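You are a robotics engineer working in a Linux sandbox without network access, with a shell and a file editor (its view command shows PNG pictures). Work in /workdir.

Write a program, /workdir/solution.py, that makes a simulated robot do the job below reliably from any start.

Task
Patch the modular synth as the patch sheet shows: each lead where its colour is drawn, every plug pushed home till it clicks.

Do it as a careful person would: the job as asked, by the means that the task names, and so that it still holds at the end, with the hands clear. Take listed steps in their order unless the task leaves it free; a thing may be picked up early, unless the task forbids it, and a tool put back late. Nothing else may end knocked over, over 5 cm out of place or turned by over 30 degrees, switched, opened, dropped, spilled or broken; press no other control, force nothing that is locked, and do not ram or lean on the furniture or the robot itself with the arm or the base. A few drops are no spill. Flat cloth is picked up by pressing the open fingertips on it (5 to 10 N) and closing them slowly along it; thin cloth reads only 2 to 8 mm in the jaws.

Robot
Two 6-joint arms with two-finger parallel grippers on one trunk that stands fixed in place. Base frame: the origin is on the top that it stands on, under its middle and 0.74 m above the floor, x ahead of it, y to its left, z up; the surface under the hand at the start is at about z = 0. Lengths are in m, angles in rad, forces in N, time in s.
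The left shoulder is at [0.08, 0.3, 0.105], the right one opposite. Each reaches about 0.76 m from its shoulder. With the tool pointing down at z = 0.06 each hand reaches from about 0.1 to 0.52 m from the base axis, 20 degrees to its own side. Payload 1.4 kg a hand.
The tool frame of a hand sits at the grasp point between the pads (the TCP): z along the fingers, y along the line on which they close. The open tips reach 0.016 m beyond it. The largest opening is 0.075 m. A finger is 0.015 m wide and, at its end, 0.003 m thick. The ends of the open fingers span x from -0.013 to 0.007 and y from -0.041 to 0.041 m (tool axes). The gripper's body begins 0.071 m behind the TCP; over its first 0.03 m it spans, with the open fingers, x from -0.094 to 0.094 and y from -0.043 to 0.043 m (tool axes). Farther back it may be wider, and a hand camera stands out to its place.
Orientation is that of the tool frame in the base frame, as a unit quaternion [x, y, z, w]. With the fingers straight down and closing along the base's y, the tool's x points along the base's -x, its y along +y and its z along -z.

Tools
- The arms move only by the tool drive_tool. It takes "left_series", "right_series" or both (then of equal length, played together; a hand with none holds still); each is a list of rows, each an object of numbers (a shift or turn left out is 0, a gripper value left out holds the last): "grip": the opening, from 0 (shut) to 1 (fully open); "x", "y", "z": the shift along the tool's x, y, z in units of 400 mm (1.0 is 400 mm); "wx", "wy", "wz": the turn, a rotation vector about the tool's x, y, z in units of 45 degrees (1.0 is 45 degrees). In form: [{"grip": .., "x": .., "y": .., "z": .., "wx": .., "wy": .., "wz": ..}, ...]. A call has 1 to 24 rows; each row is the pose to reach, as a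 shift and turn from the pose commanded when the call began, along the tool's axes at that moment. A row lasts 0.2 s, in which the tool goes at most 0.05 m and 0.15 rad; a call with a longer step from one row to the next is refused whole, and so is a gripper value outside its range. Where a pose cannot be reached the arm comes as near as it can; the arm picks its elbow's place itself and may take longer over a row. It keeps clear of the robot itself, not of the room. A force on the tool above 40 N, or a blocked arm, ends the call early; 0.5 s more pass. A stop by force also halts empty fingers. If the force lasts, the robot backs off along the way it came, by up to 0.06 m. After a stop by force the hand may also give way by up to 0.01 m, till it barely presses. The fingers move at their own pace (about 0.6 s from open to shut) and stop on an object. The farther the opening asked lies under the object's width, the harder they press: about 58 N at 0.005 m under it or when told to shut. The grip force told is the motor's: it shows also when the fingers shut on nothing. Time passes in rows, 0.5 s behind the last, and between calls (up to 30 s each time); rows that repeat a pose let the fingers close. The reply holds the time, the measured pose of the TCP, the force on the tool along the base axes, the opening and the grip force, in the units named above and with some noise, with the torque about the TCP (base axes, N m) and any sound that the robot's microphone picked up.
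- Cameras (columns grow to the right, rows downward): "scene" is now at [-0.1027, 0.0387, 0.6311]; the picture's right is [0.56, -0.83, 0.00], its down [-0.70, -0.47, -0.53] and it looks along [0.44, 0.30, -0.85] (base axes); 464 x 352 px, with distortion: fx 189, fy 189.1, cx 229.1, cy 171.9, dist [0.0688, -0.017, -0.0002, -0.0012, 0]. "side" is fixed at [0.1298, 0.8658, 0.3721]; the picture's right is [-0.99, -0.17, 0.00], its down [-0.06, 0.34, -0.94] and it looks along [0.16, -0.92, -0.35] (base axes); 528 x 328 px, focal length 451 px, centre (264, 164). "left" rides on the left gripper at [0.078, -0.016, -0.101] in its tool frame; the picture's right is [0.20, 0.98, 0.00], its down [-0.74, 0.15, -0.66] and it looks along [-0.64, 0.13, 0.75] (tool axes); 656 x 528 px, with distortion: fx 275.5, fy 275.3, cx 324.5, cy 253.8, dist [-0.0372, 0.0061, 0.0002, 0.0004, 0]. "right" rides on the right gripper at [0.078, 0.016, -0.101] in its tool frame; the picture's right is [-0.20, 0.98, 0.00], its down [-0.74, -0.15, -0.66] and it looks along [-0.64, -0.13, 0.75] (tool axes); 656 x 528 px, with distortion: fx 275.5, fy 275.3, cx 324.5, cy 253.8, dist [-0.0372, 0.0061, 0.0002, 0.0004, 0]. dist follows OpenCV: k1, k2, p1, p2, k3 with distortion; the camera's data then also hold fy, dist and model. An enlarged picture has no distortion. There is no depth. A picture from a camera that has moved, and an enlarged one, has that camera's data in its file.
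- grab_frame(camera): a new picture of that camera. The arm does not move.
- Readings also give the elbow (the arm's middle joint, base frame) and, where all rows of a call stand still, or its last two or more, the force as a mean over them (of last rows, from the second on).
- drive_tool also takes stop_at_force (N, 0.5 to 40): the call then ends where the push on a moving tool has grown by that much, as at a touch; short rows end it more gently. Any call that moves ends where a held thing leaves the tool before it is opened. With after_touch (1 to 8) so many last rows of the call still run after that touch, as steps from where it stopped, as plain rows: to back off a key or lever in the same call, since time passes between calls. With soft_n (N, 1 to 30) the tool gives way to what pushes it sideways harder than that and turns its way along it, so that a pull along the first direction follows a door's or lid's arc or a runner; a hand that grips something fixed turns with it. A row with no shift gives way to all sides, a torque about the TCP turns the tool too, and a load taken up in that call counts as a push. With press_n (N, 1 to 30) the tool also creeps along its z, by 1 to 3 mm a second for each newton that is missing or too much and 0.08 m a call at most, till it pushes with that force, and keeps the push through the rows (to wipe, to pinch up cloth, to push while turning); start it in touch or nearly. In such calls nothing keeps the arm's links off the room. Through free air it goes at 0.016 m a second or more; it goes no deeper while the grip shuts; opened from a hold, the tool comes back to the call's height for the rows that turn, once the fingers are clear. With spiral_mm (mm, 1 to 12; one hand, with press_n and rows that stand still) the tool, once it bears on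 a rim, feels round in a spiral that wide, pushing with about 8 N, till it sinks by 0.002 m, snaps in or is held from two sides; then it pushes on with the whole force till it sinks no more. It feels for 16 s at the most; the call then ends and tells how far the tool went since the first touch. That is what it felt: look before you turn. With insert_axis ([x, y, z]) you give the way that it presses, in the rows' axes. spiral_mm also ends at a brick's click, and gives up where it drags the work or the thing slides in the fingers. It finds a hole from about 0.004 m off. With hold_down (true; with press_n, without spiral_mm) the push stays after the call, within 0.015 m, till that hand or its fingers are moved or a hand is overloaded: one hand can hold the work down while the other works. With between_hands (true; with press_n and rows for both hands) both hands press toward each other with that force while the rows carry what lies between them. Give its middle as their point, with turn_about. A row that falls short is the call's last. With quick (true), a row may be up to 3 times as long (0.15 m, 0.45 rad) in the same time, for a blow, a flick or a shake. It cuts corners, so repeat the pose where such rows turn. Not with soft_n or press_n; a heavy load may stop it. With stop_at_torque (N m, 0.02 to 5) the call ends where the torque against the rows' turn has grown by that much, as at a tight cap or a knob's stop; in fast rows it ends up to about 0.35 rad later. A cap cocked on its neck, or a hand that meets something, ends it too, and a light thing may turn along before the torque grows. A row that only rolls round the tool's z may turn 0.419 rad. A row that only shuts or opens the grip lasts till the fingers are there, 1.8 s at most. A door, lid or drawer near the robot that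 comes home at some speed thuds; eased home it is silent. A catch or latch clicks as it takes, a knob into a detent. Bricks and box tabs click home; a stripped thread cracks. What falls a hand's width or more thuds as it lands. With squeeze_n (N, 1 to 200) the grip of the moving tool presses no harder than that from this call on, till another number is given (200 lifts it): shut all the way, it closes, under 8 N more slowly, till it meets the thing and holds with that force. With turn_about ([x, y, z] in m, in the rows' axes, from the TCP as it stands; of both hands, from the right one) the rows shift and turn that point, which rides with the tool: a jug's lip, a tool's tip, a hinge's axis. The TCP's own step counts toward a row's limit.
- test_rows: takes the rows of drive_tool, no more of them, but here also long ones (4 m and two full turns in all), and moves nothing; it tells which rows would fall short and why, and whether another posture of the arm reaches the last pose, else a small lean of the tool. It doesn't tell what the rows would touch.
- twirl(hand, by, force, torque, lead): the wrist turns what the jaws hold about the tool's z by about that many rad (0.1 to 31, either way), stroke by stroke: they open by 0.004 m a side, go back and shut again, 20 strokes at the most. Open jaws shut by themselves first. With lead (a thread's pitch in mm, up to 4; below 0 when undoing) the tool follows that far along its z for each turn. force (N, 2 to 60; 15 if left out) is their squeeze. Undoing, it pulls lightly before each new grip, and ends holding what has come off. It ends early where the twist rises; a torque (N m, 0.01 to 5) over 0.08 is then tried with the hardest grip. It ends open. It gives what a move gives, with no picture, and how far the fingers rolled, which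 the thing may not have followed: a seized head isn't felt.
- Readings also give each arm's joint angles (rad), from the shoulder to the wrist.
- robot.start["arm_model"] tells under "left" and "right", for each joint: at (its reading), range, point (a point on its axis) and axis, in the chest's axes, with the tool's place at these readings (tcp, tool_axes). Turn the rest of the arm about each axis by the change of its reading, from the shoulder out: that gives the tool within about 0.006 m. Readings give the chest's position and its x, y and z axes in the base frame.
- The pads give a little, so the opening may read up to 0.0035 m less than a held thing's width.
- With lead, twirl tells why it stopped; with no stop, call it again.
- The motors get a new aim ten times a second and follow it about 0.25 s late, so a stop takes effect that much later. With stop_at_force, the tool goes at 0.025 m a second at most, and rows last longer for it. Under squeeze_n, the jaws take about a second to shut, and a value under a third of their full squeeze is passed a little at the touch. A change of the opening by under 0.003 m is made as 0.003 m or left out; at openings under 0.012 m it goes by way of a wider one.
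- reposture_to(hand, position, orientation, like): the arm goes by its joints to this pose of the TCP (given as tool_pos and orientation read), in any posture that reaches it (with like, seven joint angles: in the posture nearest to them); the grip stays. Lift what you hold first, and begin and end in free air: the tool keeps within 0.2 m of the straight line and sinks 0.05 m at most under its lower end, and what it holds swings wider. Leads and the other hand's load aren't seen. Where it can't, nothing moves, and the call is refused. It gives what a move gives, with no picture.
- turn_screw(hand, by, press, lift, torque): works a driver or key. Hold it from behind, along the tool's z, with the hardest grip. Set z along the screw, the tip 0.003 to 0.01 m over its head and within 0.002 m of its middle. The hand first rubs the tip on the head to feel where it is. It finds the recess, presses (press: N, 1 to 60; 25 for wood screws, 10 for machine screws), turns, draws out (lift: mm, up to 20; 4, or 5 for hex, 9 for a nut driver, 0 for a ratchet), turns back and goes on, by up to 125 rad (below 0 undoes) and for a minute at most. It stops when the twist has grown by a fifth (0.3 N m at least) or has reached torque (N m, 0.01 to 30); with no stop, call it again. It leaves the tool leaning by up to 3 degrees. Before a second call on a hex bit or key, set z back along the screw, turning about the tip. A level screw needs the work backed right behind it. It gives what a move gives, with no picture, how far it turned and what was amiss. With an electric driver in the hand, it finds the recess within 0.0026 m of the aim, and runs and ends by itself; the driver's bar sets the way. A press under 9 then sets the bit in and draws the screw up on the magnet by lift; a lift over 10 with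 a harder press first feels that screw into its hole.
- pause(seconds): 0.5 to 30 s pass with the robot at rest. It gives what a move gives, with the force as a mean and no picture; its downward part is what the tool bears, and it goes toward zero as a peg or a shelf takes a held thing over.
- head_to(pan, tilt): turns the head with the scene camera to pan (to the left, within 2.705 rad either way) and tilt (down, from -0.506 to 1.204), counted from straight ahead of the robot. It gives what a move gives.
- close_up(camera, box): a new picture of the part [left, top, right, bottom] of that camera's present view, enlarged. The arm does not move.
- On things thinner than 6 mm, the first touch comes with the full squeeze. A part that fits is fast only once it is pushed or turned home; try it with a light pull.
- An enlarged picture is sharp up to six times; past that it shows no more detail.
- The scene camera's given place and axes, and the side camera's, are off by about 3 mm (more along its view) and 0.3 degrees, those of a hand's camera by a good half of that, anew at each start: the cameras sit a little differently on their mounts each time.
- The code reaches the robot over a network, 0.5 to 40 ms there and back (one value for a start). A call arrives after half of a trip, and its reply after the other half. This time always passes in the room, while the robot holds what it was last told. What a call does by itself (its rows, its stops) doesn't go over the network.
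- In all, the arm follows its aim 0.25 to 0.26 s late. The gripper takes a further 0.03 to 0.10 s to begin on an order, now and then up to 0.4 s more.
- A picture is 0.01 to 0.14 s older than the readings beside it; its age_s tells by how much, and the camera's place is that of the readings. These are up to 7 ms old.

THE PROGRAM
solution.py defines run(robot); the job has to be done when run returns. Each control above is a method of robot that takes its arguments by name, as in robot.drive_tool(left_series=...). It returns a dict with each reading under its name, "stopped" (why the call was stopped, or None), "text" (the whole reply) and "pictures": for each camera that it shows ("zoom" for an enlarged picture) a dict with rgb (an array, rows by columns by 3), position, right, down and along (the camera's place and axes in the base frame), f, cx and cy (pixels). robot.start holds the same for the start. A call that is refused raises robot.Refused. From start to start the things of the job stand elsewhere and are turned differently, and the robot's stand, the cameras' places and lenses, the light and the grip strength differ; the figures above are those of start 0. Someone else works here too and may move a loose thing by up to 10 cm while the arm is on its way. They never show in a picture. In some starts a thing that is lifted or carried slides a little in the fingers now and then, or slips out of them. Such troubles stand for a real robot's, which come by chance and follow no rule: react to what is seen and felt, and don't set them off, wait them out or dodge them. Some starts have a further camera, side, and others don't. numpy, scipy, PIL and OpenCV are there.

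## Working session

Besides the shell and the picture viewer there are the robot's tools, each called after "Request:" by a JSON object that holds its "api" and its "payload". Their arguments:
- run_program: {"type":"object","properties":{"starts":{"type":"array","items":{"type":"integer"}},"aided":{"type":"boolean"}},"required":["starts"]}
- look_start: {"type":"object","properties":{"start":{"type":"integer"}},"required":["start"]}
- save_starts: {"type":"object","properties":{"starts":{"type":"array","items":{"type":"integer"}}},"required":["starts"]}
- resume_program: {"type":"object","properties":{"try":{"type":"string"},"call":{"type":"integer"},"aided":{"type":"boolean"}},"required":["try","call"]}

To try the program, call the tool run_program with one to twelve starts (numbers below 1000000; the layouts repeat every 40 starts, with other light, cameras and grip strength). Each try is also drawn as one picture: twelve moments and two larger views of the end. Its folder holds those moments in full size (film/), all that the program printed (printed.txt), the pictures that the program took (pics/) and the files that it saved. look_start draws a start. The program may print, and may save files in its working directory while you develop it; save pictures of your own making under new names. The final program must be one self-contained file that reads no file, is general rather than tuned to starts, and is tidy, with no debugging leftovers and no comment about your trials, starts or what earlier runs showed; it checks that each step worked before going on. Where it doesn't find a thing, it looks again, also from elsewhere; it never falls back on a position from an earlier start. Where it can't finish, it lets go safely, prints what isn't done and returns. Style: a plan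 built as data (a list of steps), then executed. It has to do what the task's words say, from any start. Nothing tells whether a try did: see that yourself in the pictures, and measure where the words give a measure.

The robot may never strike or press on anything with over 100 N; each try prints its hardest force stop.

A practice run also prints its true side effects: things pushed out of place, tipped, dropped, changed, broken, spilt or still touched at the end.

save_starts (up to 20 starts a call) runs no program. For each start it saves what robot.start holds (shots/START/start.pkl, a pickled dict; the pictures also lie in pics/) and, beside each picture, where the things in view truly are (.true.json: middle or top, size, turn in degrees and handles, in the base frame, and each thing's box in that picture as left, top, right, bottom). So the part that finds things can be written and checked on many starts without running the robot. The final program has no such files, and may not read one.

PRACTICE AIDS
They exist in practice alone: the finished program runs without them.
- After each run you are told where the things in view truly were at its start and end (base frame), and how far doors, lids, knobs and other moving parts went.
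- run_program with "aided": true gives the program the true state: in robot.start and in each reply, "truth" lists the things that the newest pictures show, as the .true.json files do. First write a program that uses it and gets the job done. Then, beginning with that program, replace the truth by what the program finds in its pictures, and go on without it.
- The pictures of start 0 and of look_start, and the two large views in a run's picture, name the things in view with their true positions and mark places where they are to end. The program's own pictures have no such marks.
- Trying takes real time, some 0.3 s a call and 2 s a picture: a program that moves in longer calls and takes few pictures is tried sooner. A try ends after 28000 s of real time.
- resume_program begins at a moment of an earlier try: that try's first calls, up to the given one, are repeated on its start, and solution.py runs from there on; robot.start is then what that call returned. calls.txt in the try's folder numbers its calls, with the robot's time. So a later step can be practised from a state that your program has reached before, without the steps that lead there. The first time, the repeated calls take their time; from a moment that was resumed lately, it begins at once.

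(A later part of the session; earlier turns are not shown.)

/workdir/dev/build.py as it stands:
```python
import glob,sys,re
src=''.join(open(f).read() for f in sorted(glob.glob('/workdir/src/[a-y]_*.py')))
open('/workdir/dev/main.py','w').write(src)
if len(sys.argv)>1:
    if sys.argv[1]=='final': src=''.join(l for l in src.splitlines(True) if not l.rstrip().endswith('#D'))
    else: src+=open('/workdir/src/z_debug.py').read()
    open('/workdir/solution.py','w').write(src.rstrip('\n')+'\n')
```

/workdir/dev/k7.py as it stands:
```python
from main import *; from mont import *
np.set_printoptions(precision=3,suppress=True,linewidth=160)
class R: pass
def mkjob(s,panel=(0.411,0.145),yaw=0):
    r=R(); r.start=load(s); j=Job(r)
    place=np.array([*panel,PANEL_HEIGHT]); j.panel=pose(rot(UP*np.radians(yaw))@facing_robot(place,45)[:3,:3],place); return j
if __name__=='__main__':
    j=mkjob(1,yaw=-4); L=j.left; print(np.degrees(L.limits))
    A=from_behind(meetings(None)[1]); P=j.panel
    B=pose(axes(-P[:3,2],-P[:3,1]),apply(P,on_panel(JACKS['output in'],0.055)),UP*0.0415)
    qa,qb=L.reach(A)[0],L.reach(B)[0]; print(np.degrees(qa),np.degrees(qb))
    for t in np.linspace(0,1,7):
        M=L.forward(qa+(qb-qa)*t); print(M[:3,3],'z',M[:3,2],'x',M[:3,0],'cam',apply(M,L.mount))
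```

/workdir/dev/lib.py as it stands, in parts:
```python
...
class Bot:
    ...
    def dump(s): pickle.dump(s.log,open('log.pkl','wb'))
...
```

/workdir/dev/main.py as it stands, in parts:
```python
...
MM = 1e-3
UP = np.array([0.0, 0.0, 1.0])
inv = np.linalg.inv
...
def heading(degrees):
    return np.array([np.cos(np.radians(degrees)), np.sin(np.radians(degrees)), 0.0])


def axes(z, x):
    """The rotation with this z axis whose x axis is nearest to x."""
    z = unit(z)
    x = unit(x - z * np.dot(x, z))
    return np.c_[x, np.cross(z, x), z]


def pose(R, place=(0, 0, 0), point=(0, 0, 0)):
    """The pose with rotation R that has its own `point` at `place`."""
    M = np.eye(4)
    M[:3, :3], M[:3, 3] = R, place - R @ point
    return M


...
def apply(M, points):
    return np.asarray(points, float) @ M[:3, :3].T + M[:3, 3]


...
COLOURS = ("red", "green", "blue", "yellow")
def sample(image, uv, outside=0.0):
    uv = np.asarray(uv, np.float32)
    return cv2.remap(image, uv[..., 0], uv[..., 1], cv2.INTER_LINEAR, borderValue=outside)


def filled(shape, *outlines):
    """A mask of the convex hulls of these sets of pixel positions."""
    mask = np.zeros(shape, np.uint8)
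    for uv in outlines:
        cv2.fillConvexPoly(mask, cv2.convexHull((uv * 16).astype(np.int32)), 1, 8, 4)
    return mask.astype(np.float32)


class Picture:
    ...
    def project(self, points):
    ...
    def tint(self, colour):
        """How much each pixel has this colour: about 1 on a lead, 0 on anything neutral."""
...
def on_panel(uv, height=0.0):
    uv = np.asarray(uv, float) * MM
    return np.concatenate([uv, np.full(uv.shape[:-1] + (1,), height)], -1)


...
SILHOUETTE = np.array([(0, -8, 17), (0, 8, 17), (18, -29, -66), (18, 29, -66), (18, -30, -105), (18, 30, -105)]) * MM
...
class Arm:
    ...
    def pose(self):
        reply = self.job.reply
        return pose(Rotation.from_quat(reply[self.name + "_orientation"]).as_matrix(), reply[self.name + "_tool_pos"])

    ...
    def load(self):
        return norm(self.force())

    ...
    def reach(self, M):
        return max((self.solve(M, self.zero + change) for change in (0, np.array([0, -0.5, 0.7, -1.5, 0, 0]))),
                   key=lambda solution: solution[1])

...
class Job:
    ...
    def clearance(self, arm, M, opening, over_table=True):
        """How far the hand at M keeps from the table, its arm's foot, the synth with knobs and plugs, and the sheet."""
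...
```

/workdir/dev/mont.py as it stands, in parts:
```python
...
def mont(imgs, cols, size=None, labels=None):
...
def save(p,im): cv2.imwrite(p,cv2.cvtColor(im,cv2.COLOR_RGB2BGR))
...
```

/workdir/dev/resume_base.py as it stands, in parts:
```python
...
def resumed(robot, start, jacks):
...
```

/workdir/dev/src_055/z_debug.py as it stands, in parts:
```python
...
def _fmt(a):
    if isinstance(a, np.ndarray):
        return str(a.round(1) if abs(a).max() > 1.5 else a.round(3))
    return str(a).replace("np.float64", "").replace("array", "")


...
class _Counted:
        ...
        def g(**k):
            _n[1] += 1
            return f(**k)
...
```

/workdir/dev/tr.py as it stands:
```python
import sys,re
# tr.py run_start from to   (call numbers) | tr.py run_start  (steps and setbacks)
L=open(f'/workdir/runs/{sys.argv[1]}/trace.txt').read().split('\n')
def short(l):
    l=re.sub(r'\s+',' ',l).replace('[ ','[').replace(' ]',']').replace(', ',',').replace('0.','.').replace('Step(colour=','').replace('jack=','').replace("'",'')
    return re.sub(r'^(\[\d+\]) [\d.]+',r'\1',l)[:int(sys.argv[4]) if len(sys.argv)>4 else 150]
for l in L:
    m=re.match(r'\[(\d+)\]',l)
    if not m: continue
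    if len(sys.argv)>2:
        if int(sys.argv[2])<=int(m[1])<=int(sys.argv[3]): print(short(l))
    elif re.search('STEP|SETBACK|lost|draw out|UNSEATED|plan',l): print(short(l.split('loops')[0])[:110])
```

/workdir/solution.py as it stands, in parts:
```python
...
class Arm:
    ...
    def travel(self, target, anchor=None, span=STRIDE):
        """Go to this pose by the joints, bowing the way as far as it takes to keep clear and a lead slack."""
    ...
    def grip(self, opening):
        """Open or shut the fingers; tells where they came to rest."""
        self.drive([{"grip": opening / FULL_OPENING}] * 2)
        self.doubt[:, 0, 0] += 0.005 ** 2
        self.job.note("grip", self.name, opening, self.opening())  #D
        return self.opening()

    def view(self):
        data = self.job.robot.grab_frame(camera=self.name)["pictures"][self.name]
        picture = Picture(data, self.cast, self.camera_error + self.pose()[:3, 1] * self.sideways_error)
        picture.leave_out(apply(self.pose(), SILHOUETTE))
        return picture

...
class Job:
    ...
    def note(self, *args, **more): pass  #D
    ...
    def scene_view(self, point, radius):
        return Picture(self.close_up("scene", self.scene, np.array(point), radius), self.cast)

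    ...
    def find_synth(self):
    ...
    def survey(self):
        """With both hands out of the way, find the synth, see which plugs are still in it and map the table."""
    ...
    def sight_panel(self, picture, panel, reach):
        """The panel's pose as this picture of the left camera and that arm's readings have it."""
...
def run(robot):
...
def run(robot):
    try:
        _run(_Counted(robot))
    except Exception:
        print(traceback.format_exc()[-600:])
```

View /workdir/dev/v/a.png

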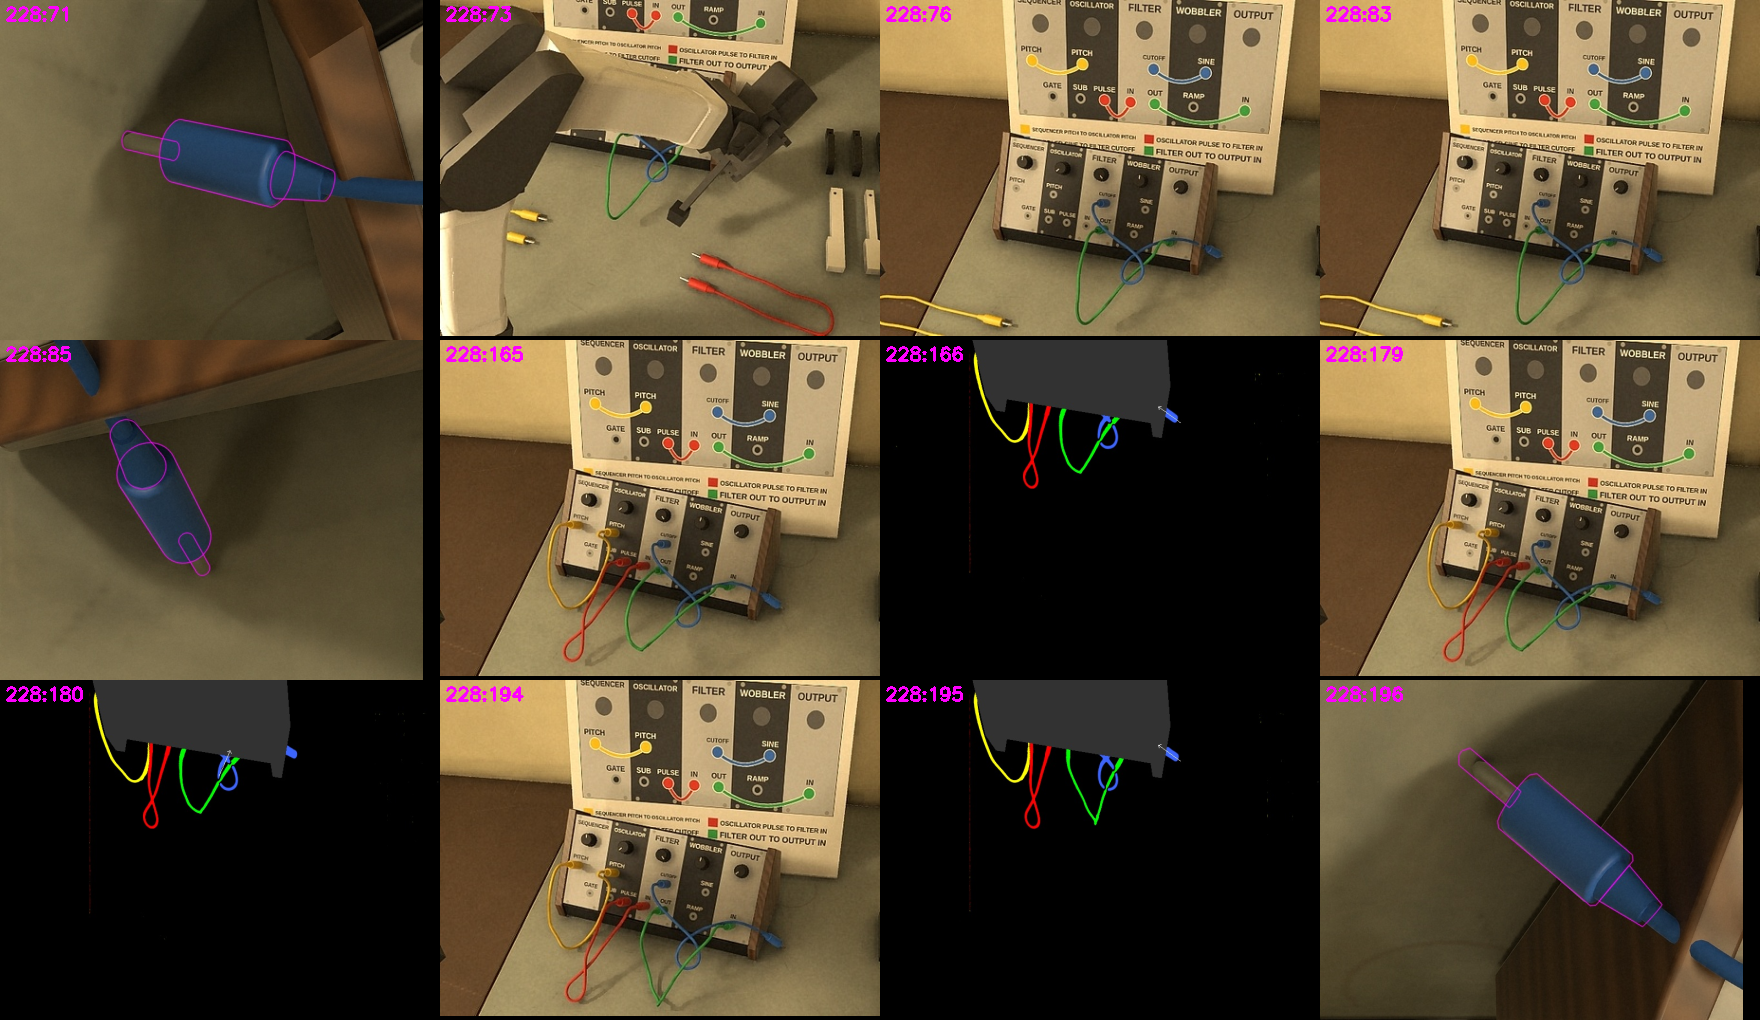

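```bash
cd /workdir/dev; cat ../src/a_base.py; cat resume_base.py | tail -40
```

```text
"""Patch the modular synth as its patch sheet shows.

A plug lies flat on the table but has to be pushed in along the fingers, so each one changes hands twice:
the left hand picks it up, the right hand holds it by its pin, and the left hand takes it again from behind
and pushes it home. Every approach is steered by the camera of the hand that makes it.
"""
from collections import Counter, namedtuple
from contextlib import suppress
from itertools import permutations, product

import cv2
import numpy as np
from scipy import ndimage as ndi
from scipy.optimize import least_squares
from scipy.spatial.transform import Rotation

# ---------------------------------------------------------------- geometry

MM = 1e-3
UP = np.array([0.0, 0.0, 1.0])
inv = np.linalg.inv
norm = np.linalg.norm


def unit(v):
    return np.asarray(v, float) / norm(v)


def rot(vector):
    return cv2.Rodrigues(np.asarray(vector, float))[0]


def rotvec(R):
    return Rotation.from_matrix(R).as_rotvec()


def heading(degrees):
    return np.array([np.cos(np.radians(degrees)), np.sin(np.radians(degrees)), 0.0])


def axes(z, x):
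    """The rotation with this z axis whose x axis is nearest to x."""
    z = unit(z)
    x = unit(x - z * np.dot(x, z))
    return np.c_[x, np.cross(z, x), z]


def pose(R, place=(0, 0, 0), point=(0, 0, 0)):
    """The pose with rotation R that has its own `point` at `place`."""
    M = np.eye(4)
    M[:3, :3], M[:3, 3] = R, place - R @ point
    return M


def shifted(M, by):
    return pose(M[:3, :3], M[:3, 3] + by)


def apply(M, points):
    return np.asarray(points, float) @ M[:3, :3].T + M[:3, 3]


def nudged(M, x):
    return M @ pose(rot(x[3:]), x[:3])


def between(A, B, t):
    return pose(A[:3, :3] @ rot(rotvec(A[:3, :3].T @ B[:3, :3]) * t), A[:3, 3] * (1 - t) + B[:3, 3] * t)


def apart(A, B):
    return norm(A[:3, 3] - B[:3, 3]), norm(rotvec(A[:3, :3].T @ B[:3, :3]))


def solve_pose(M, residuals, weights, damping):
    """A few reweighted Gauss-Newton steps on the first len(damping) freedoms of the pose M."""
    n = len(damping)
    for _ in range(5):
        e = residuals(M)
        J = np.stack([(residuals(nudged(M, d)) - e) / 1e-5 for d in np.eye(6)[:n] * 1e-5], 1)
        w = weights(e)
        x = np.linalg.solve(J.T @ (J * w[:, None]) + np.diag(damping), -J.T @ (w * e))
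        M = nudged(M, np.r_[x, np.zeros(6 - n)])
    return M


# ---------------------------------------------------------------- pictures

COLOURS = ("red", "green", "blue", "yellow")


def sample(image, uv, outside=0.0):
    uv = np.asarray(uv, np.float32)
    return cv2.remap(image, uv[..., 0], uv[..., 1], cv2.INTER_LINEAR, borderValue=outside)


def filled(shape, *outlines):
    """A mask of the convex hulls of these sets of pixel positions."""
    mask = np.zeros(shape, np.uint8)
    for uv in outlines:
        cv2.fillConvexPoly(mask, cv2.convexHull((uv * 16).astype(np.int32)), 1, 8, 4)
    return mask.astype(np.float32)


class Picture:
    def __init__(self, data, cast=1.0, error=0.0):
        self.rgb = data["rgb"].astype(np.float32)
        self.cast = cast
        self.position = np.array(data["position"], float) - error
        self.R = Rotation.from_matrix(np.c_[data["right"], data["down"], data["along"]]).as_matrix()
        self.f = np.array([data["f"], data.get("fy", data["f"])], float)
        self.centre = np.array([data["cx"], data["cy"]], float)
        self.dist = np.array(data.get("dist", np.zeros(5)), float)
        self.size = np.array(self.rgb.shape[1::-1])
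        self.grey = self.rgb.mean(2)
        self.tints = {}

    def leave_out(self, points):
        """Mark the part of the picture that the thing with these corners hides."""
        self.grey[filled(self.grey.shape, self.project(points)) > 0] = np.nan

    def depth(self, points):
        return (points - self.position) @ self.R[:, 2]

    def scale(self, point):
        """Pixels per millimetre at this point."""
        return self.f[0] * MM / max(self.depth(point), 0.02)

    def project(self, points):
        d = (np.asarray(points, float) - self.position) @ self.R
        x = np.clip(d[..., :2] / np.maximum(d[..., 2:], 1e-3), -2, 2)
        k1, k2, p1, p2 = self.dist[:4]
        a, b = x[..., :1], x[..., 1:]
        r2 = a * a + b * b
        x = x * (1 + k1 * r2 + k2 * r2 ** 2) + np.concatenate(
            [2 * p1 * a * b + p2 * (r2 + 2 * a * a), p1 * (r2 + 2 * b * b) + 2 * p2 * a * b], -1)
        return x * self.f + self.centre

    def point_at(self, uv, depth):
        x = cv2.undistortPoints(((uv - self.centre) / self.f).reshape(1, 1, 2), np.eye(3), self.dist)
        return self.position + self.R @ np.r_[x.ravel(), 1] * depth

    def table_colour(self):
        """The commonest colour of the table top, which serves as this camera's neutral."""
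        table = np.dstack(np.meshgrid(np.linspace(0.15, 0.37, 60), np.linspace(-0.42, 0.42, 200), 0))
        pixels = sample(self.rgb, self.project(table)).reshape(-1, 3) + 4
        ratio = np.log(pixels / pixels[:, 1:2])[(pixels[:, 1] > 50) & (pixels.max(1) < 250)]
        cast = np.array([0.03, 0.0, -0.35])
        for radius in (0.3, 0.15, 0.1):
            near = norm(ratio - cast, axis=1) < radius
            if near.sum() > 30:
                cast = np.median(ratio[near], 0)
        return np.exp(cast).astype(np.float32)

    def tint(self, colour):
        """How much each pixel has this colour: about 1 on a lead, 0 on anything neutral."""
        if colour not in self.tints:
            r, g, b = cv2.split(cv2.GaussianBlur((self.rgb + 4) / self.cast, (0, 0), 0.7))
            if colour == "red":
                excess = (r - np.maximum(g, b)) / 0.68
            elif colour == "green":
                excess = (g - np.maximum(r, b)) / 0.52
            elif colour == "blue":
                excess = (b - np.maximum(r, 0.9 * g)) / 0.6
            else:
                excess = (g - b - 2 * np.maximum(0, 0.7 * r - g) - 2 * np.maximum(0, g - r)) / 0.5
            self.tints[colour] = np.clip(excess / (np.maximum(np.maximum(r, g), b) + 12), 0, 1)
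        return self.tints[colour]



PATCH = {"yellow": ["sequencer pitch", "oscillator pitch"], "red": ["oscillator pulse", "filter in"], "blue": ["filter cutoff", "wobbler sine"], "green": ["filter out", "output in"]}
def resumed(robot, start, jacks):
    now = robot._robot.start
    class P:
        def __getattr__(self, name):
            return pickle.load(open(f"/workdir/shots/{start}/start.pkl", "rb")) if name == "start" else getattr(robot, name)
    job = Job(P())
    job.call("pause", seconds=0.5)
    for arm in (job.left, job.right):
        arm.aim = arm.joints()
    job.scene = Picture(robot.grab_frame(camera="scene")["pictures"]["scene"])
    job.patch = PATCH
    job.plugged = {j: c for c in PATCH for j in PATCH[c] if j in jacks}
    return job
```

```bash
cd /workdir/dev; sed -n 60,125p ../src/b_panel.py; sed -n 1,14p ../src/c_plug.py
```

```text
        image[norm(grid - centre, axis=2) < JACK_RADIUS] = 0.7
    for centre in KNOBS:
        image[norm(grid - centre, axis=2) < 9] = 0.35 if on_paper else 0.1
    return image.astype(np.float32)


def search_panel(picture, guess, reach, turns, scales, on_paper=False, cell=2.0):
    """The best match of the panel's pattern within `reach` mm of the guess, and its score."""
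    def slopes(image):
        image = cv2.GaussianBlur(image, (0, 0), 1.0)
        return cv2.Sobel(image, -1, 1, 0) / 8, cv2.Sobel(image, -1, 0, 1) / 8

    grey = cv2.GaussianBlur(np.log(picture.grey + 12), (0, 0), 0.8)
    pattern = slopes(panel_image(cell, on_paper))
    weight, n = np.hypot(*pattern), int(reach / cell)
    grid = panel_grid(cell, n * cell)
    best, best_score = guess, -1
    for turn in turns:
        M = guess @ pose(rot(UP * np.radians(turn)))
        for scale in scales:
            seen = slopes(sample(grey, picture.project(apply(M, on_panel(grid * scale))), np.nan))
            strength = np.hypot(*seen) + 0.06
            match = sum(cv2.matchTemplate(np.nan_to_num(s / strength), p, cv2.TM_CCORR) for s, p in zip(seen, pattern))
            match /= cv2.matchTemplate(np.where(np.isnan(strength), 0.15, 1).astype(np.float32), weight, cv2.TM_CCORR)
            _, score, _, (i, j) = cv2.minMaxLoc(match)
            if score > best_score:
                middle = apply(M, on_panel(np.array([i - n, n - j]) * cell * scale))
                best = pose(M[:3, :3], picture.position + (middle - picture.position) / scale)
                best_score = score
    return best, best_score


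def fit_panel(picture, M):
    """The panel's pose refined on its edges, and the share of the edges in view that agree with it."""
    grey = cv2.GaussianBlur(picture.grey, (0, 0), 0.6)
    edges = panel_edges()
    points, normals = on_panel(edges[:, :2]), on_panel(edges[:, 2:4])
    rows = np.arange(len(edges))
    for span in (7, 5, 3, 2, 1.2, 1.0):
        t, dt = np.linspace(-span, span, 41, retstep=True)
        profile = sample(grey, picture.project(apply(M, points[:, None] + normals[:, None] * t[:, None])), np.nan)
        in_view = ~np.isnan(profile).any(1)
        profile = np.nan_to_num(profile)
        rise = np.gradient(ndi.gaussian_filter1d(profile, 0.3 / dt, axis=1, mode="nearest"), axis=1) / dt
        i = np.clip((rise * np.exp(-0.5 * (t / span) ** 2)).argmax(1), 1, 39)
        before, peak, after = rise[rows, i - 1], rise[rows, i], rise[rows, i + 1]
        contrast = peak / (profile.mean(1) + 20)
        seen = in_view & (peak >= before) & (peak >= after) & (contrast > 0.04)
        offset = t[i] + dt * np.clip(0.5 * (before - after) / np.minimum(before - 2 * peak + after, -1e-6), -1, 1)
        found = points + normals * offset[:, None]
        hit = picture.project(apply(M, found))
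        along = picture.project(apply(M, found + 0.3 * np.cross(normals, UP))) - hit
        across = along[:, ::-1] * [1, -1] / (norm(along, axis=1, keepdims=True) + 1e-9) / picture.scale(M[:3, 3])
        trust = seen * edges[:, 4] * np.clip(contrast / 0.15, 0, 1)

        def residuals(M):
            return ((picture.project(apply(M, points)) - hit) * across).sum(1)

        M = solve_pose(M, residuals, lambda e: trust / (1 + (4 * e / span) ** 2) ** 2, [1e3] * 3 + [10] * 3)
    return M, np.sum(seen & (abs(residuals(M)) < 0.4)) / (in_view.sum() + 30)


def read_sheet(picture, panel):
    """{colour: its two jacks} as the sheet behind the synth shows it, or None if it can't be read for sure."""
    above = apply(panel, on_panel((0, 190), -0.02))
    matches = [search_panel(picture, facing_robot(above, slope), 170, (-8, -4, 0, 4, 8),
# ---------------------------------------------------------------- plugs
# Plug frame: origin at the shoulder, where the pin leaves the body; z toward the pin's tip.

def rings(*sections):
    """Points on circles about the z axis, each given as (z, radius) in mm."""
    a = np.arange(48) * np.pi / 24
    return np.vstack([np.c_[r * np.cos(a), r * np.sin(a), np.full(48, z)] for z, r in sections]) * MM


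BODY = rings((0, 5.1), (-0.8, 5.8), (-25.2, 5.8), (-26, 5.1))
TAPER = rings((-26, 4.1), (-36, 2.6))
ENDS = np.array([rings((-30, 1.5), (-37, 1)), rings((7, 1), (12, 1))])
PLUG_RADIUS = 5.9 * MM
PLUG_TIP, PLUG_MIDDLE, PLUG_TAIL = UP * 14 * MM, UP * -13 * MM, UP * -36 * MM
```

```bash
cd /workdir/dev; cat > s2.py <<'E'
from k7 import *
for px,py in ((0.41,0.13),(0.45,0.22)):
  j=mkjob(1,panel=(px,py)); L=j.left
  for dy,h in ((0.11,-30),(-0.11,15)):
    for z in (0.17,0.2,0.23):
      for slant in (-0.2,0,0.2):
        M=pose(axes(heading(h)*slant-UP,-heading(h)),[px-0.12,py+dy,z])
        q,m=L.reach(M)
        pic=L.first_view
        T=L.first_pose@inv(M)
        pts=[[px,py,0.075],[px-0.2,py,0],[px-0.06,py+0.18,0],[px-0.06,py-0.18,0],[px-0.06,py,0.13]]
        print(px,dy,z,slant,round(m,2),round(j.clearance(L,M,0.022),3),pic.project(apply(T,pts)).round().astype(int).tolist())
E
python3 s2.py
```

```text
0.41 0.11 0.17 -0.2 -0.12 0.096 [[257, 327], [177, 119], [398, 195], [117, 287], [210, 326]]
0.41 0.11 0.17 0 0.04 0.109 [[263, 293], [173, 77], [409, 163], [128, 248], [218, 299]]
0.41 0.11 0.17 0.2 0.21 0.117 [[269, 260], [164, 30], [423, 129], [135, 210], [224, 272]]
0.41 0.11 0.2 -0.2 -0.25 0.121 [[262, 308], [190, 116], [391, 186], [130, 274], [221, 300]]
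0.41 0.11 0.2 0 -0.08 0.131 [[267, 273], [186, 72], [403, 152], [140, 234], [227, 272]]
0.41 0.11 0.2 0.2 0.09 0.136 [[273, 240], [178, 20], [417, 115], [145, 195], [233, 244]]
0.41 0.11 0.23 -0.2 -0.39 0.143 [[265, 291], [200, 115], [385, 180], [142, 262], [230, 280]]
0.41 0.11 0.23 0 -0.22 0.154 [[271, 256], [198, 67], [397, 143], [150, 222], [236, 250]]
0.41 0.11 0.23 0.2 -0.04 0.158 [[277, 221], [191, 11], [413, 102], [155, 181], [240, 220]]
0.41 -0.11 0.17 -0.2 -0.2 0.094 [[364, 330], [454, 138], [489, 299], [232, 185], [414, 331]]
0.41 -0.11 0.17 0 -0.08 0.108 [[366, 298], [476, 102], [493, 268], [235, 151], [412, 308]]
0.41 -0.11 0.17 0.2 0.03 0.117 [[369, 267], [504, 62], [501, 238], [236, 113], [412, 285]]
0.41 -0.11 0.2 -0.2 -0.38 0.119 [[360, 311], [442, 134], [478, 286], [239, 178], [403, 305]]
0.41 -0.11 0.2 0 -0.24 0.131 [[363, 278], [463, 95], [483, 254], [242, 140], [404, 281]]
0.41 -0.11 0.2 0.2 -0.11 0.137 [[367, 247], [491, 50], [493, 222], [243, 99], [407, 257]]
0.41 -0.11 0.23 -0.2 -1.0 0.142 [[356, 294], [431, 131], [468, 274], [244, 171], [395, 285]]
0.41 -0.11 0.23 0 -0.5 0.155 [[360, 261], [452, 89], [475, 241], [248, 131], [398, 259]]
0.41 -0.11 0.23 0.2 -0.3 0.159 [[366, 228], [480, 40], [486, 208], [250, 87], [403, 233]]
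0.45 0.11 0.17 -0.2 -0.13 0.096 [[257, 327], [177, 119], [398, 195], [117, 287], [210, 326]]
0.45 0.11 0.17 0 0.03 0.109 [[263, 293], [173, 77], [409, 163], [128, 248], [218, 299]]
0.45 0.11 0.17 0.2 0.19 0.117 [[269, 260], [164, 30], [423, 129], [135, 210], [224, 272]]
0.45 0.11 0.2 -0.2 -0.26 0.121 [[262, 308], [190, 116], [391, 186], [130, 274], [221, 300]]
0.45 0.11 0.2 0 -0.1 0.131 [[267, 273], [186, 72], [403, 152], [140, 234], [227, 272]]
0.45 0.11 0.2 0.2 0.06 0.136 [[273, 240], [178, 20], [417, 115], [145, 195], [233, 244]]
0.45 0.11 0.23 -0.2 -0.41 0.143 [[265, 291], [200, 115], [385, 180], [142, 262], [230, 280]]
0.45 0.11 0.23 0 -0.24 0.154 [[271, 256], [198, 67], [397, 143], [150, 222], [236, 250]]
0.45 0.11 0.23 0.2 -0.07 0.158 [[277, 221], [191, 11], [413, 102], [155, 181], [240, 220]]
0.45 -0.11 0.17 -0.2 -0.19 0.094 [[364, 330], [454, 138], [489, 299], [232, 185], [414, 331]]
0.45 -0.11 0.17 0 -0.03 0.108 [[366, 298], [476, 102], [493, 268], [235, 151], [412, 308]]
0.45 -0.11 0.17 0.2 0.12 0.117 [[369, 267], [504, 62], [501, 238], [236, 113], [412, 285]]
0.45 -0.11 0.2 -0.2 -0.35 0.119 [[360, 311], [442, 134], [478, 286], [239, 178], [403, 305]]
0.45 -0.11 0.2 0 -0.17 0.131 [[363, 278], [463, 95], [483, 254], [242, 140], [404, 281]]
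0.45 -0.11 0.2 0.2 -0.01 0.137 [[367, 247], [491, 50], [493, 222], [243, 99], [407, 257]]
0.45 -0.11 0.23 -0.2 -0.61 0.142 [[356, 294], [431, 131], [468, 274], [244, 171], [395, 285]]
0.45 -0.11 0.23 0 -0.35 0.155 [[360, 261], [452, 89], [475, 241], [248, 131], [398, 259]]
0.45 -0.11 0.23 0.2 -0.16 0.159 [[366, 228], [480, 40], [486, 208], [250, 87], [403, 233]]
```

```bash
cd /workdir/dev; cat > s2.py <<'E'
from k7 import *
J=[mkjob(1,panel=p) for p in ((0.41,0.13),(0.45,0.22))]
print(np.degrees(J[0].left.limits).round())
res=[]
for dx,dy,z,h,slant,side in product((-0.08,-0.12,-0.16),(0.1,0.05,-0.05,-0.1),(0.17,0.2),(-60,-30,0),(0.4,0.7),range(0,360,45)):
    cov=[];ms=[]
    for j in J:
        L=j.left; px,py=j.panel[:2,3]
        M=pose(axes(heading(h)*slant-UP,heading(side)),[px+dx,py+dy,z])
        pic=L.first_view; T=L.first_pose@inv(M)
        pts=np.array([[px+a,py+b,c] for a in (-0.05,-0.1,-0.16) for b in (-0.18,-0.09,0,0.09,0.18) for c in (0,0.08)])
        pan=apply(j.panel,on_panel([(u,v) for u in (-120,-60,0,60,120) for v in (-50,0,50)]))
        sil=filled(pic.grey.shape,pic.project(apply(L.first_pose,SILHOUETTE)))
        cov.append([np.mean(sample(1-sil,pic.project(apply(T,p))[None])>0.5) for p in (pts,pan)])
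        if min(cov[-1])<0.7: break
        ms.append(L.reach(M)[1])
        if ms[-1]<0.15: break
    else:
        cam=apply(M,L.mount)-[px-0.08,py,0.04]
        res.append((np.min(cov,0).round(2).tolist(),round(min(ms),2),dx,dy,z,h,slant,side,cam.round(2).tolist()))
res.sort(key=lambda r:-sum(r[0]))
for r in res[:12]: print(r)
print()
for r in [r for r in res if r[-1][0]>-0.09][:16]: print(r)
E
python3 s2.py | sed 's/np.float64//g'
```

```text
[[-148.  -88.    2.  -88.    2. -118.]
 [ 173.  118.  175.   88.  178.  118.]]
([0.83, 1.0], (0.29), -0.16, -0.05, 0.2, 0, 0.7, 180, [-0.2, -0.07, 0.2])
([0.87, 0.93], (0.34), -0.16, 0.1, 0.2, -30, 0.7, 135, [-0.18, 0.17, 0.2])
([0.87, 0.93], (0.37), -0.16, -0.1, 0.17, 0, 0.7, 180, [-0.2, -0.12, 0.17])
([0.9, 0.87], (0.34), -0.16, 0.1, 0.2, 0, 0.7, 135, [-0.19, 0.15, 0.21])
([0.97, 0.8], (0.22), -0.16, 0.05, 0.2, -30, 0.4, 180, [-0.19, 0.05, 0.23])
([0.9, 0.87], (0.41), -0.16, -0.05, 0.17, 0, 0.7, 180, [-0.2, -0.07, 0.17])
([0.83, 0.93], (0.19), -0.16, 0.1, 0.2, 0, 0.4, 180, [-0.19, 0.08, 0.22])
([0.83, 0.93], (0.17), -0.16, 0.05, 0.2, -60, 0.7, 135, [-0.17, 0.13, 0.2])
([0.83, 0.93], (0.25), -0.16, -0.1, 0.2, 0, 0.7, 180, [-0.2, -0.12, 0.2])
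([0.87, 0.87], (0.22), -0.12, 0.1, 0.17, -60, 0.7, 135, [-0.13, 0.18, 0.17])
([0.87, 0.87], (0.56), -0.12, 0.1, 0.17, 0, 0.7, 135, [-0.15, 0.15, 0.18])
([0.87, 0.87], (0.22), -0.12, 0.1, 0.2, -30, 0.4, 135, [-0.13, 0.16, 0.22])

([0.73, 1.0], (0.16), -0.12, 0.1, 0.17, -60, 0.7, 90, [-0.07, 0.22, 0.17])
([0.73, 0.93], (0.21), -0.08, 0.1, 0.17, -60, 0.7, 90, [-0.03, 0.22, 0.17])
([0.83, 0.8], (0.17), -0.08, 0.1, 0.17, -60, 0.4, 135, [-0.08, 0.17, 0.2])
([0.7, 0.93], (0.15), -0.08, 0.1, 0.2, -60, 0.7, 90, [-0.03, 0.22, 0.2])
([0.77, 0.8], (0.38), -0.08, 0.1, 0.2, -30, 0.7, 90, [-0.05, 0.2, 0.22])
([0.73, 0.8], (0.24), -0.08, -0.05, 0.2, 0, 0.4, 225, [-0.08, -0.12, 0.24])
([0.7, 0.8], (0.23), -0.08, 0.05, 0.17, -60, 0.4, 135, [-0.08, 0.12, 0.2])
([0.7, 0.8], (0.31), -0.08, 0.05, 0.2, -30, 0.4, 90, [-0.04, 0.15, 0.23])
([0.77, 0.73], (0.51), -0.08, 0.05, 0.2, 0, 0.7, 90, [-0.07, 0.13, 0.23])
([0.73, 0.73], (0.24), -0.08, 0.05, 0.2, -60, 0.7, 225, [-0.08, 0.04, 0.26])
([0.73, 0.73], (0.36), -0.08, -0.05, 0.17, 0, 0.4, 225, [-0.08, -0.12, 0.21])
([0.7, 0.73], (0.38), -0.08, 0.1, 0.17, -30, 0.7, 90, [-0.05, 0.2, 0.19])
([0.7, 0.73], (0.28), -0.08, 0.05, 0.2, 0, 0.4, 90, [-0.05, 0.13, 0.25])
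```

Request:
{"api": "save_starts", "payload": {"starts": [75,78,228]}}

```text
shots/75: start.pkl, pics/000_scene.true.json, pics/000_right.true.json, pics/000_left.true.json, pics/000_side.true.json
shots/78: start.pkl, pics/000_scene.true.json, pics/000_right.true.json, pics/000_left.true.json, pics/000_side.true.json
shots/228: start.pkl, pics/000_scene.true.json, pics/000_right.true.json, pics/000_left.true.json, pics/000_side.true.json
```

```bash
cd /workdir/dev; cat > pf.py <<'E'


def _run(robot):
    job = resumed(robot, *CASE)
    job.survey()
    left = job.left
    views = [(job.find_synth(), job.panel), (job.scene_view(job.panel[:3, 3] + [-0.08, 0, -0.02], 0.23), job.panel)]
    left.grip(0)
    for place, toward, slant, side in (([-0.08, 0.1], -30, 0.7, 90), ([-0.16, 0.05], -30, 0.4, 180), ([-0.08, -0.05], 0, 0.4, 225)):
        left.travel(pose(axes(heading(toward) * slant - UP, heading(side)), [*(job.panel[:2, 3] + place), 0.2]))
        picture = left.view()
        try:
            panel = job.sight_panel(picture, job.panel, 44)
            job.note("view", picture=picture, panel=panel)
            views.append((picture, panel))
        except Setback as s:
            print(s)
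    pickle.dump([(p.__dict__, M) for p, M in views], open("views.pkl", "wb"))
E
cat > mkp.py <<'E'
import sys,subprocess
subprocess.run(['python3','build.py','dev'])
open('/workdir/solution.py','a').write(open('resume_base.py').read()+f"\nCASE = {sys.argv[2]}\n"+open(sys.argv[1]).read())
E
python3 mkp.py pf.py '78, ["oscillator pulse","filter in","filter out","filter cutoff"]'; sed -n '497,502p' ../runs/055_start78/calls.txt
```

```text
497 538.1 s drive_tool
498 539.6 s drive_tool
499 541.1 s drive_tool
500 541.2 s close_up
501 541.6 s close_up
502 541.6 s close_up
```

Request:
{"api": "resume_program", "payload": {"try": "055_start78", "call": 499}}

```text
start 78: the program ran to its end; ended at 569 s after 30 calls; force stops 0; side effects: none; picture: runs/057_start78/film.png
truly, at the start (base frame, m): yellow synth lead middle [0.197, 0.331, 0.003]; yellow patch plug middle [0.176, 0.227, 0.006], turned 160.0 degrees; yellow patch plug middle [0.214, 0.227, 0.006], turned 40.0 degrees; red synth lead middle [0.257, -0.054, 0.006]; red patch plug middle [0.245, 0.035, 0.006], turned 170.0 degrees; red patch plug middle [0.282, 0.032, 0.006], turned 3.0 degrees; blue synth lead middle [0.28, 0.016, 0.003]; blue patch plug middle [0.299, 0.12, 0.006], turned -5.0 degrees; blue patch plug middle [0.334, 0.106, 0.006], turned 48.0 degrees; green synth lead middle [0.328, 0.354, 0.003]; green patch plug middle [0.293, 0.254, 0.006], turned 74.0 degrees; green patch plug middle [0.331, 0.248, 0.006], turned 158.0 degrees; sequencer knob middle [0.466, 0.253, 0.103], turned to 135.0 degrees (shut 0.0, open 270.0); oscillator knob middle [0.461, 0.197, 0.103], turned to 0.0 degrees (shut 0.0, open 270.0); black piano key middle [0.448, -0.27, 0.014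], turned -89.0 degrees; black piano key middle [0.443, -0.229, 0.014], turned -90.0 degrees
truly, at the end (base frame, m): yellow synth lead middle [0.197, 0.331, 0.003]; yellow patch plug middle [0.176, 0.227, 0.006], turned 160.0 degrees; yellow patch plug middle [0.214, 0.227, 0.006], turned 48.0 degrees; red synth lead middle [0.35, 0.187, 0.074]; red patch plug middle [0.403, 0.16, 0.053], turned -176.0 degrees; red patch plug middle [0.405, 0.189, 0.053], turned 113.0 degrees; blue synth lead middle [0.345, 0.168, 0.029]; blue patch plug middle [0.385, 0.131, 0.006], turned -179.0 degrees; blue patch plug middle [0.426, 0.133, 0.078], turned 116.0 degrees; green synth lead middle [0.352, 0.175, 0.044]; green patch plug middle [0.249, 0.223, 0.006], turned 71.0 degrees; green patch plug middle [0.4, 0.133, 0.053], turned -73.0 degrees; wobbler knob middle [0.451, 0.086, 0.103], turned to 135.0 degrees (shut 0.0, open 270.0); filter knob middle [0.456, 0.141, 0.103], turned to 270.0 degrees (shut 0.0, open 270.0); output knob middle [0.446, 0.03, 0.103], turned to 0.0 degrees (shut 0.0, open 270.0); oscillator knob middle [0.461, 0.197, 0.103], turned to 0.0 degrees (shut 0.0, open 270.0)
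truly, parts that move: sequencer knob turns from 0 (shut) to 270 (open) degrees: 135 at the start, 135 to 135 on the way, 135 at the end; oscillator knob turns from 0 (shut) to 270 (open) degrees: 0 at the start, 0 to 0 on the way, 0 at the end; filter knob turns from 0 (shut) to 270 (open) degrees: 270 at the start, 270 to 270 on the way, 270 at the end; output knob turns from 0 (shut) to 270 (open) degrees: 0 at the start, 0 to 0 on the way, 0 at the end; wobbler knob turns from 0 (shut) to 270 (open) degrees: 135 at the start, 135 to 135 on the way, 135 at the end
```

```bash
cd /workdir/dev; python3 tr.py 057_start78 0 40 110 | grep panel; cp ../runs/057_start78/views.pkl views78.pkl; cat > s3.py <<'E'
from k7 import *
import pickle,sys,time
from scipy.spatial import cKDTree
def loadv(f):
    V=[]
    for d,M in pickle.load(open(f,'rb')):
        p=Picture.__new__(Picture); p.__dict__=d; V.append((p,M))
    return V[1:]
def lead_in_space(views,colour):
    panel=views[0][1]
    grid=np.moveaxis(np.mgrid[-220:30:3,-240:240:3,2:150:3],0,-1).reshape(-1,50,3)*MM+panel[:3,3]*[1,1,0]
    tints=[sample(cv2.GaussianBlur(cv2.dilate(p.tint(colour),np.ones((3,3))),(0,0),1),p.project(apply(seen@inv(panel),grid))) for p,seen in views]
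    return grid,np.sort(tints,0)
if __name__=='__main__':
    V=loadv(sys.argv[1]); ims=[p.rgb.astype(np.uint8) for p,_ in V]
    for k in (0,1):
        top=np.zeros((500,960,3),np.uint8); side=np.zeros((300,960,3),np.uint8)
        for c,col in zip(COLOURS,((255,0,0),(0,255,0),(60,100,255),(255,255,0))):
            t=time.time(); g,T=lead_in_space(V,c); P=g[T[k]>0.5]-V[0][1][:3,3]*[1,1,0]; print(c,k,len(P),round(time.time()-t,2))
            for x,y,z in P*2000:
                cv2.circle(top,(int(480-y),int(60-x)),2,col,-1); cv2.circle(side,(int(480+2*x+300),int(300-z)),2,col,-1)
        ims.append(np.vstack([top,side]))
    save('v/a.png',mont(ims,3,(600,480),[str(i) for i in range(len(ims))]))
E
python3 s3.py views78.pkl
```

```text
[3] <001> panel at [.439 .147 .075] -5.2
[7] <002> panel at [.439 .147 .075] -5.1
[16] panel .54 .11 [.442 .143 .075] [-.711 .056 .701]
[23] panel .57 .09 [.44 .141 .074] [-.718 .054 .693]
[30] panel .55 .15 [.444 .142 .076] [-.704 .074 .706]
red 0 746 0.39
green 0 381 0.3
blue 0 636 0.29
yellow 0 1 0.29
red 1 3841 0.27
green 1 952 0.26
blue 1 1802 0.27
yellow 1 78 0.31
```

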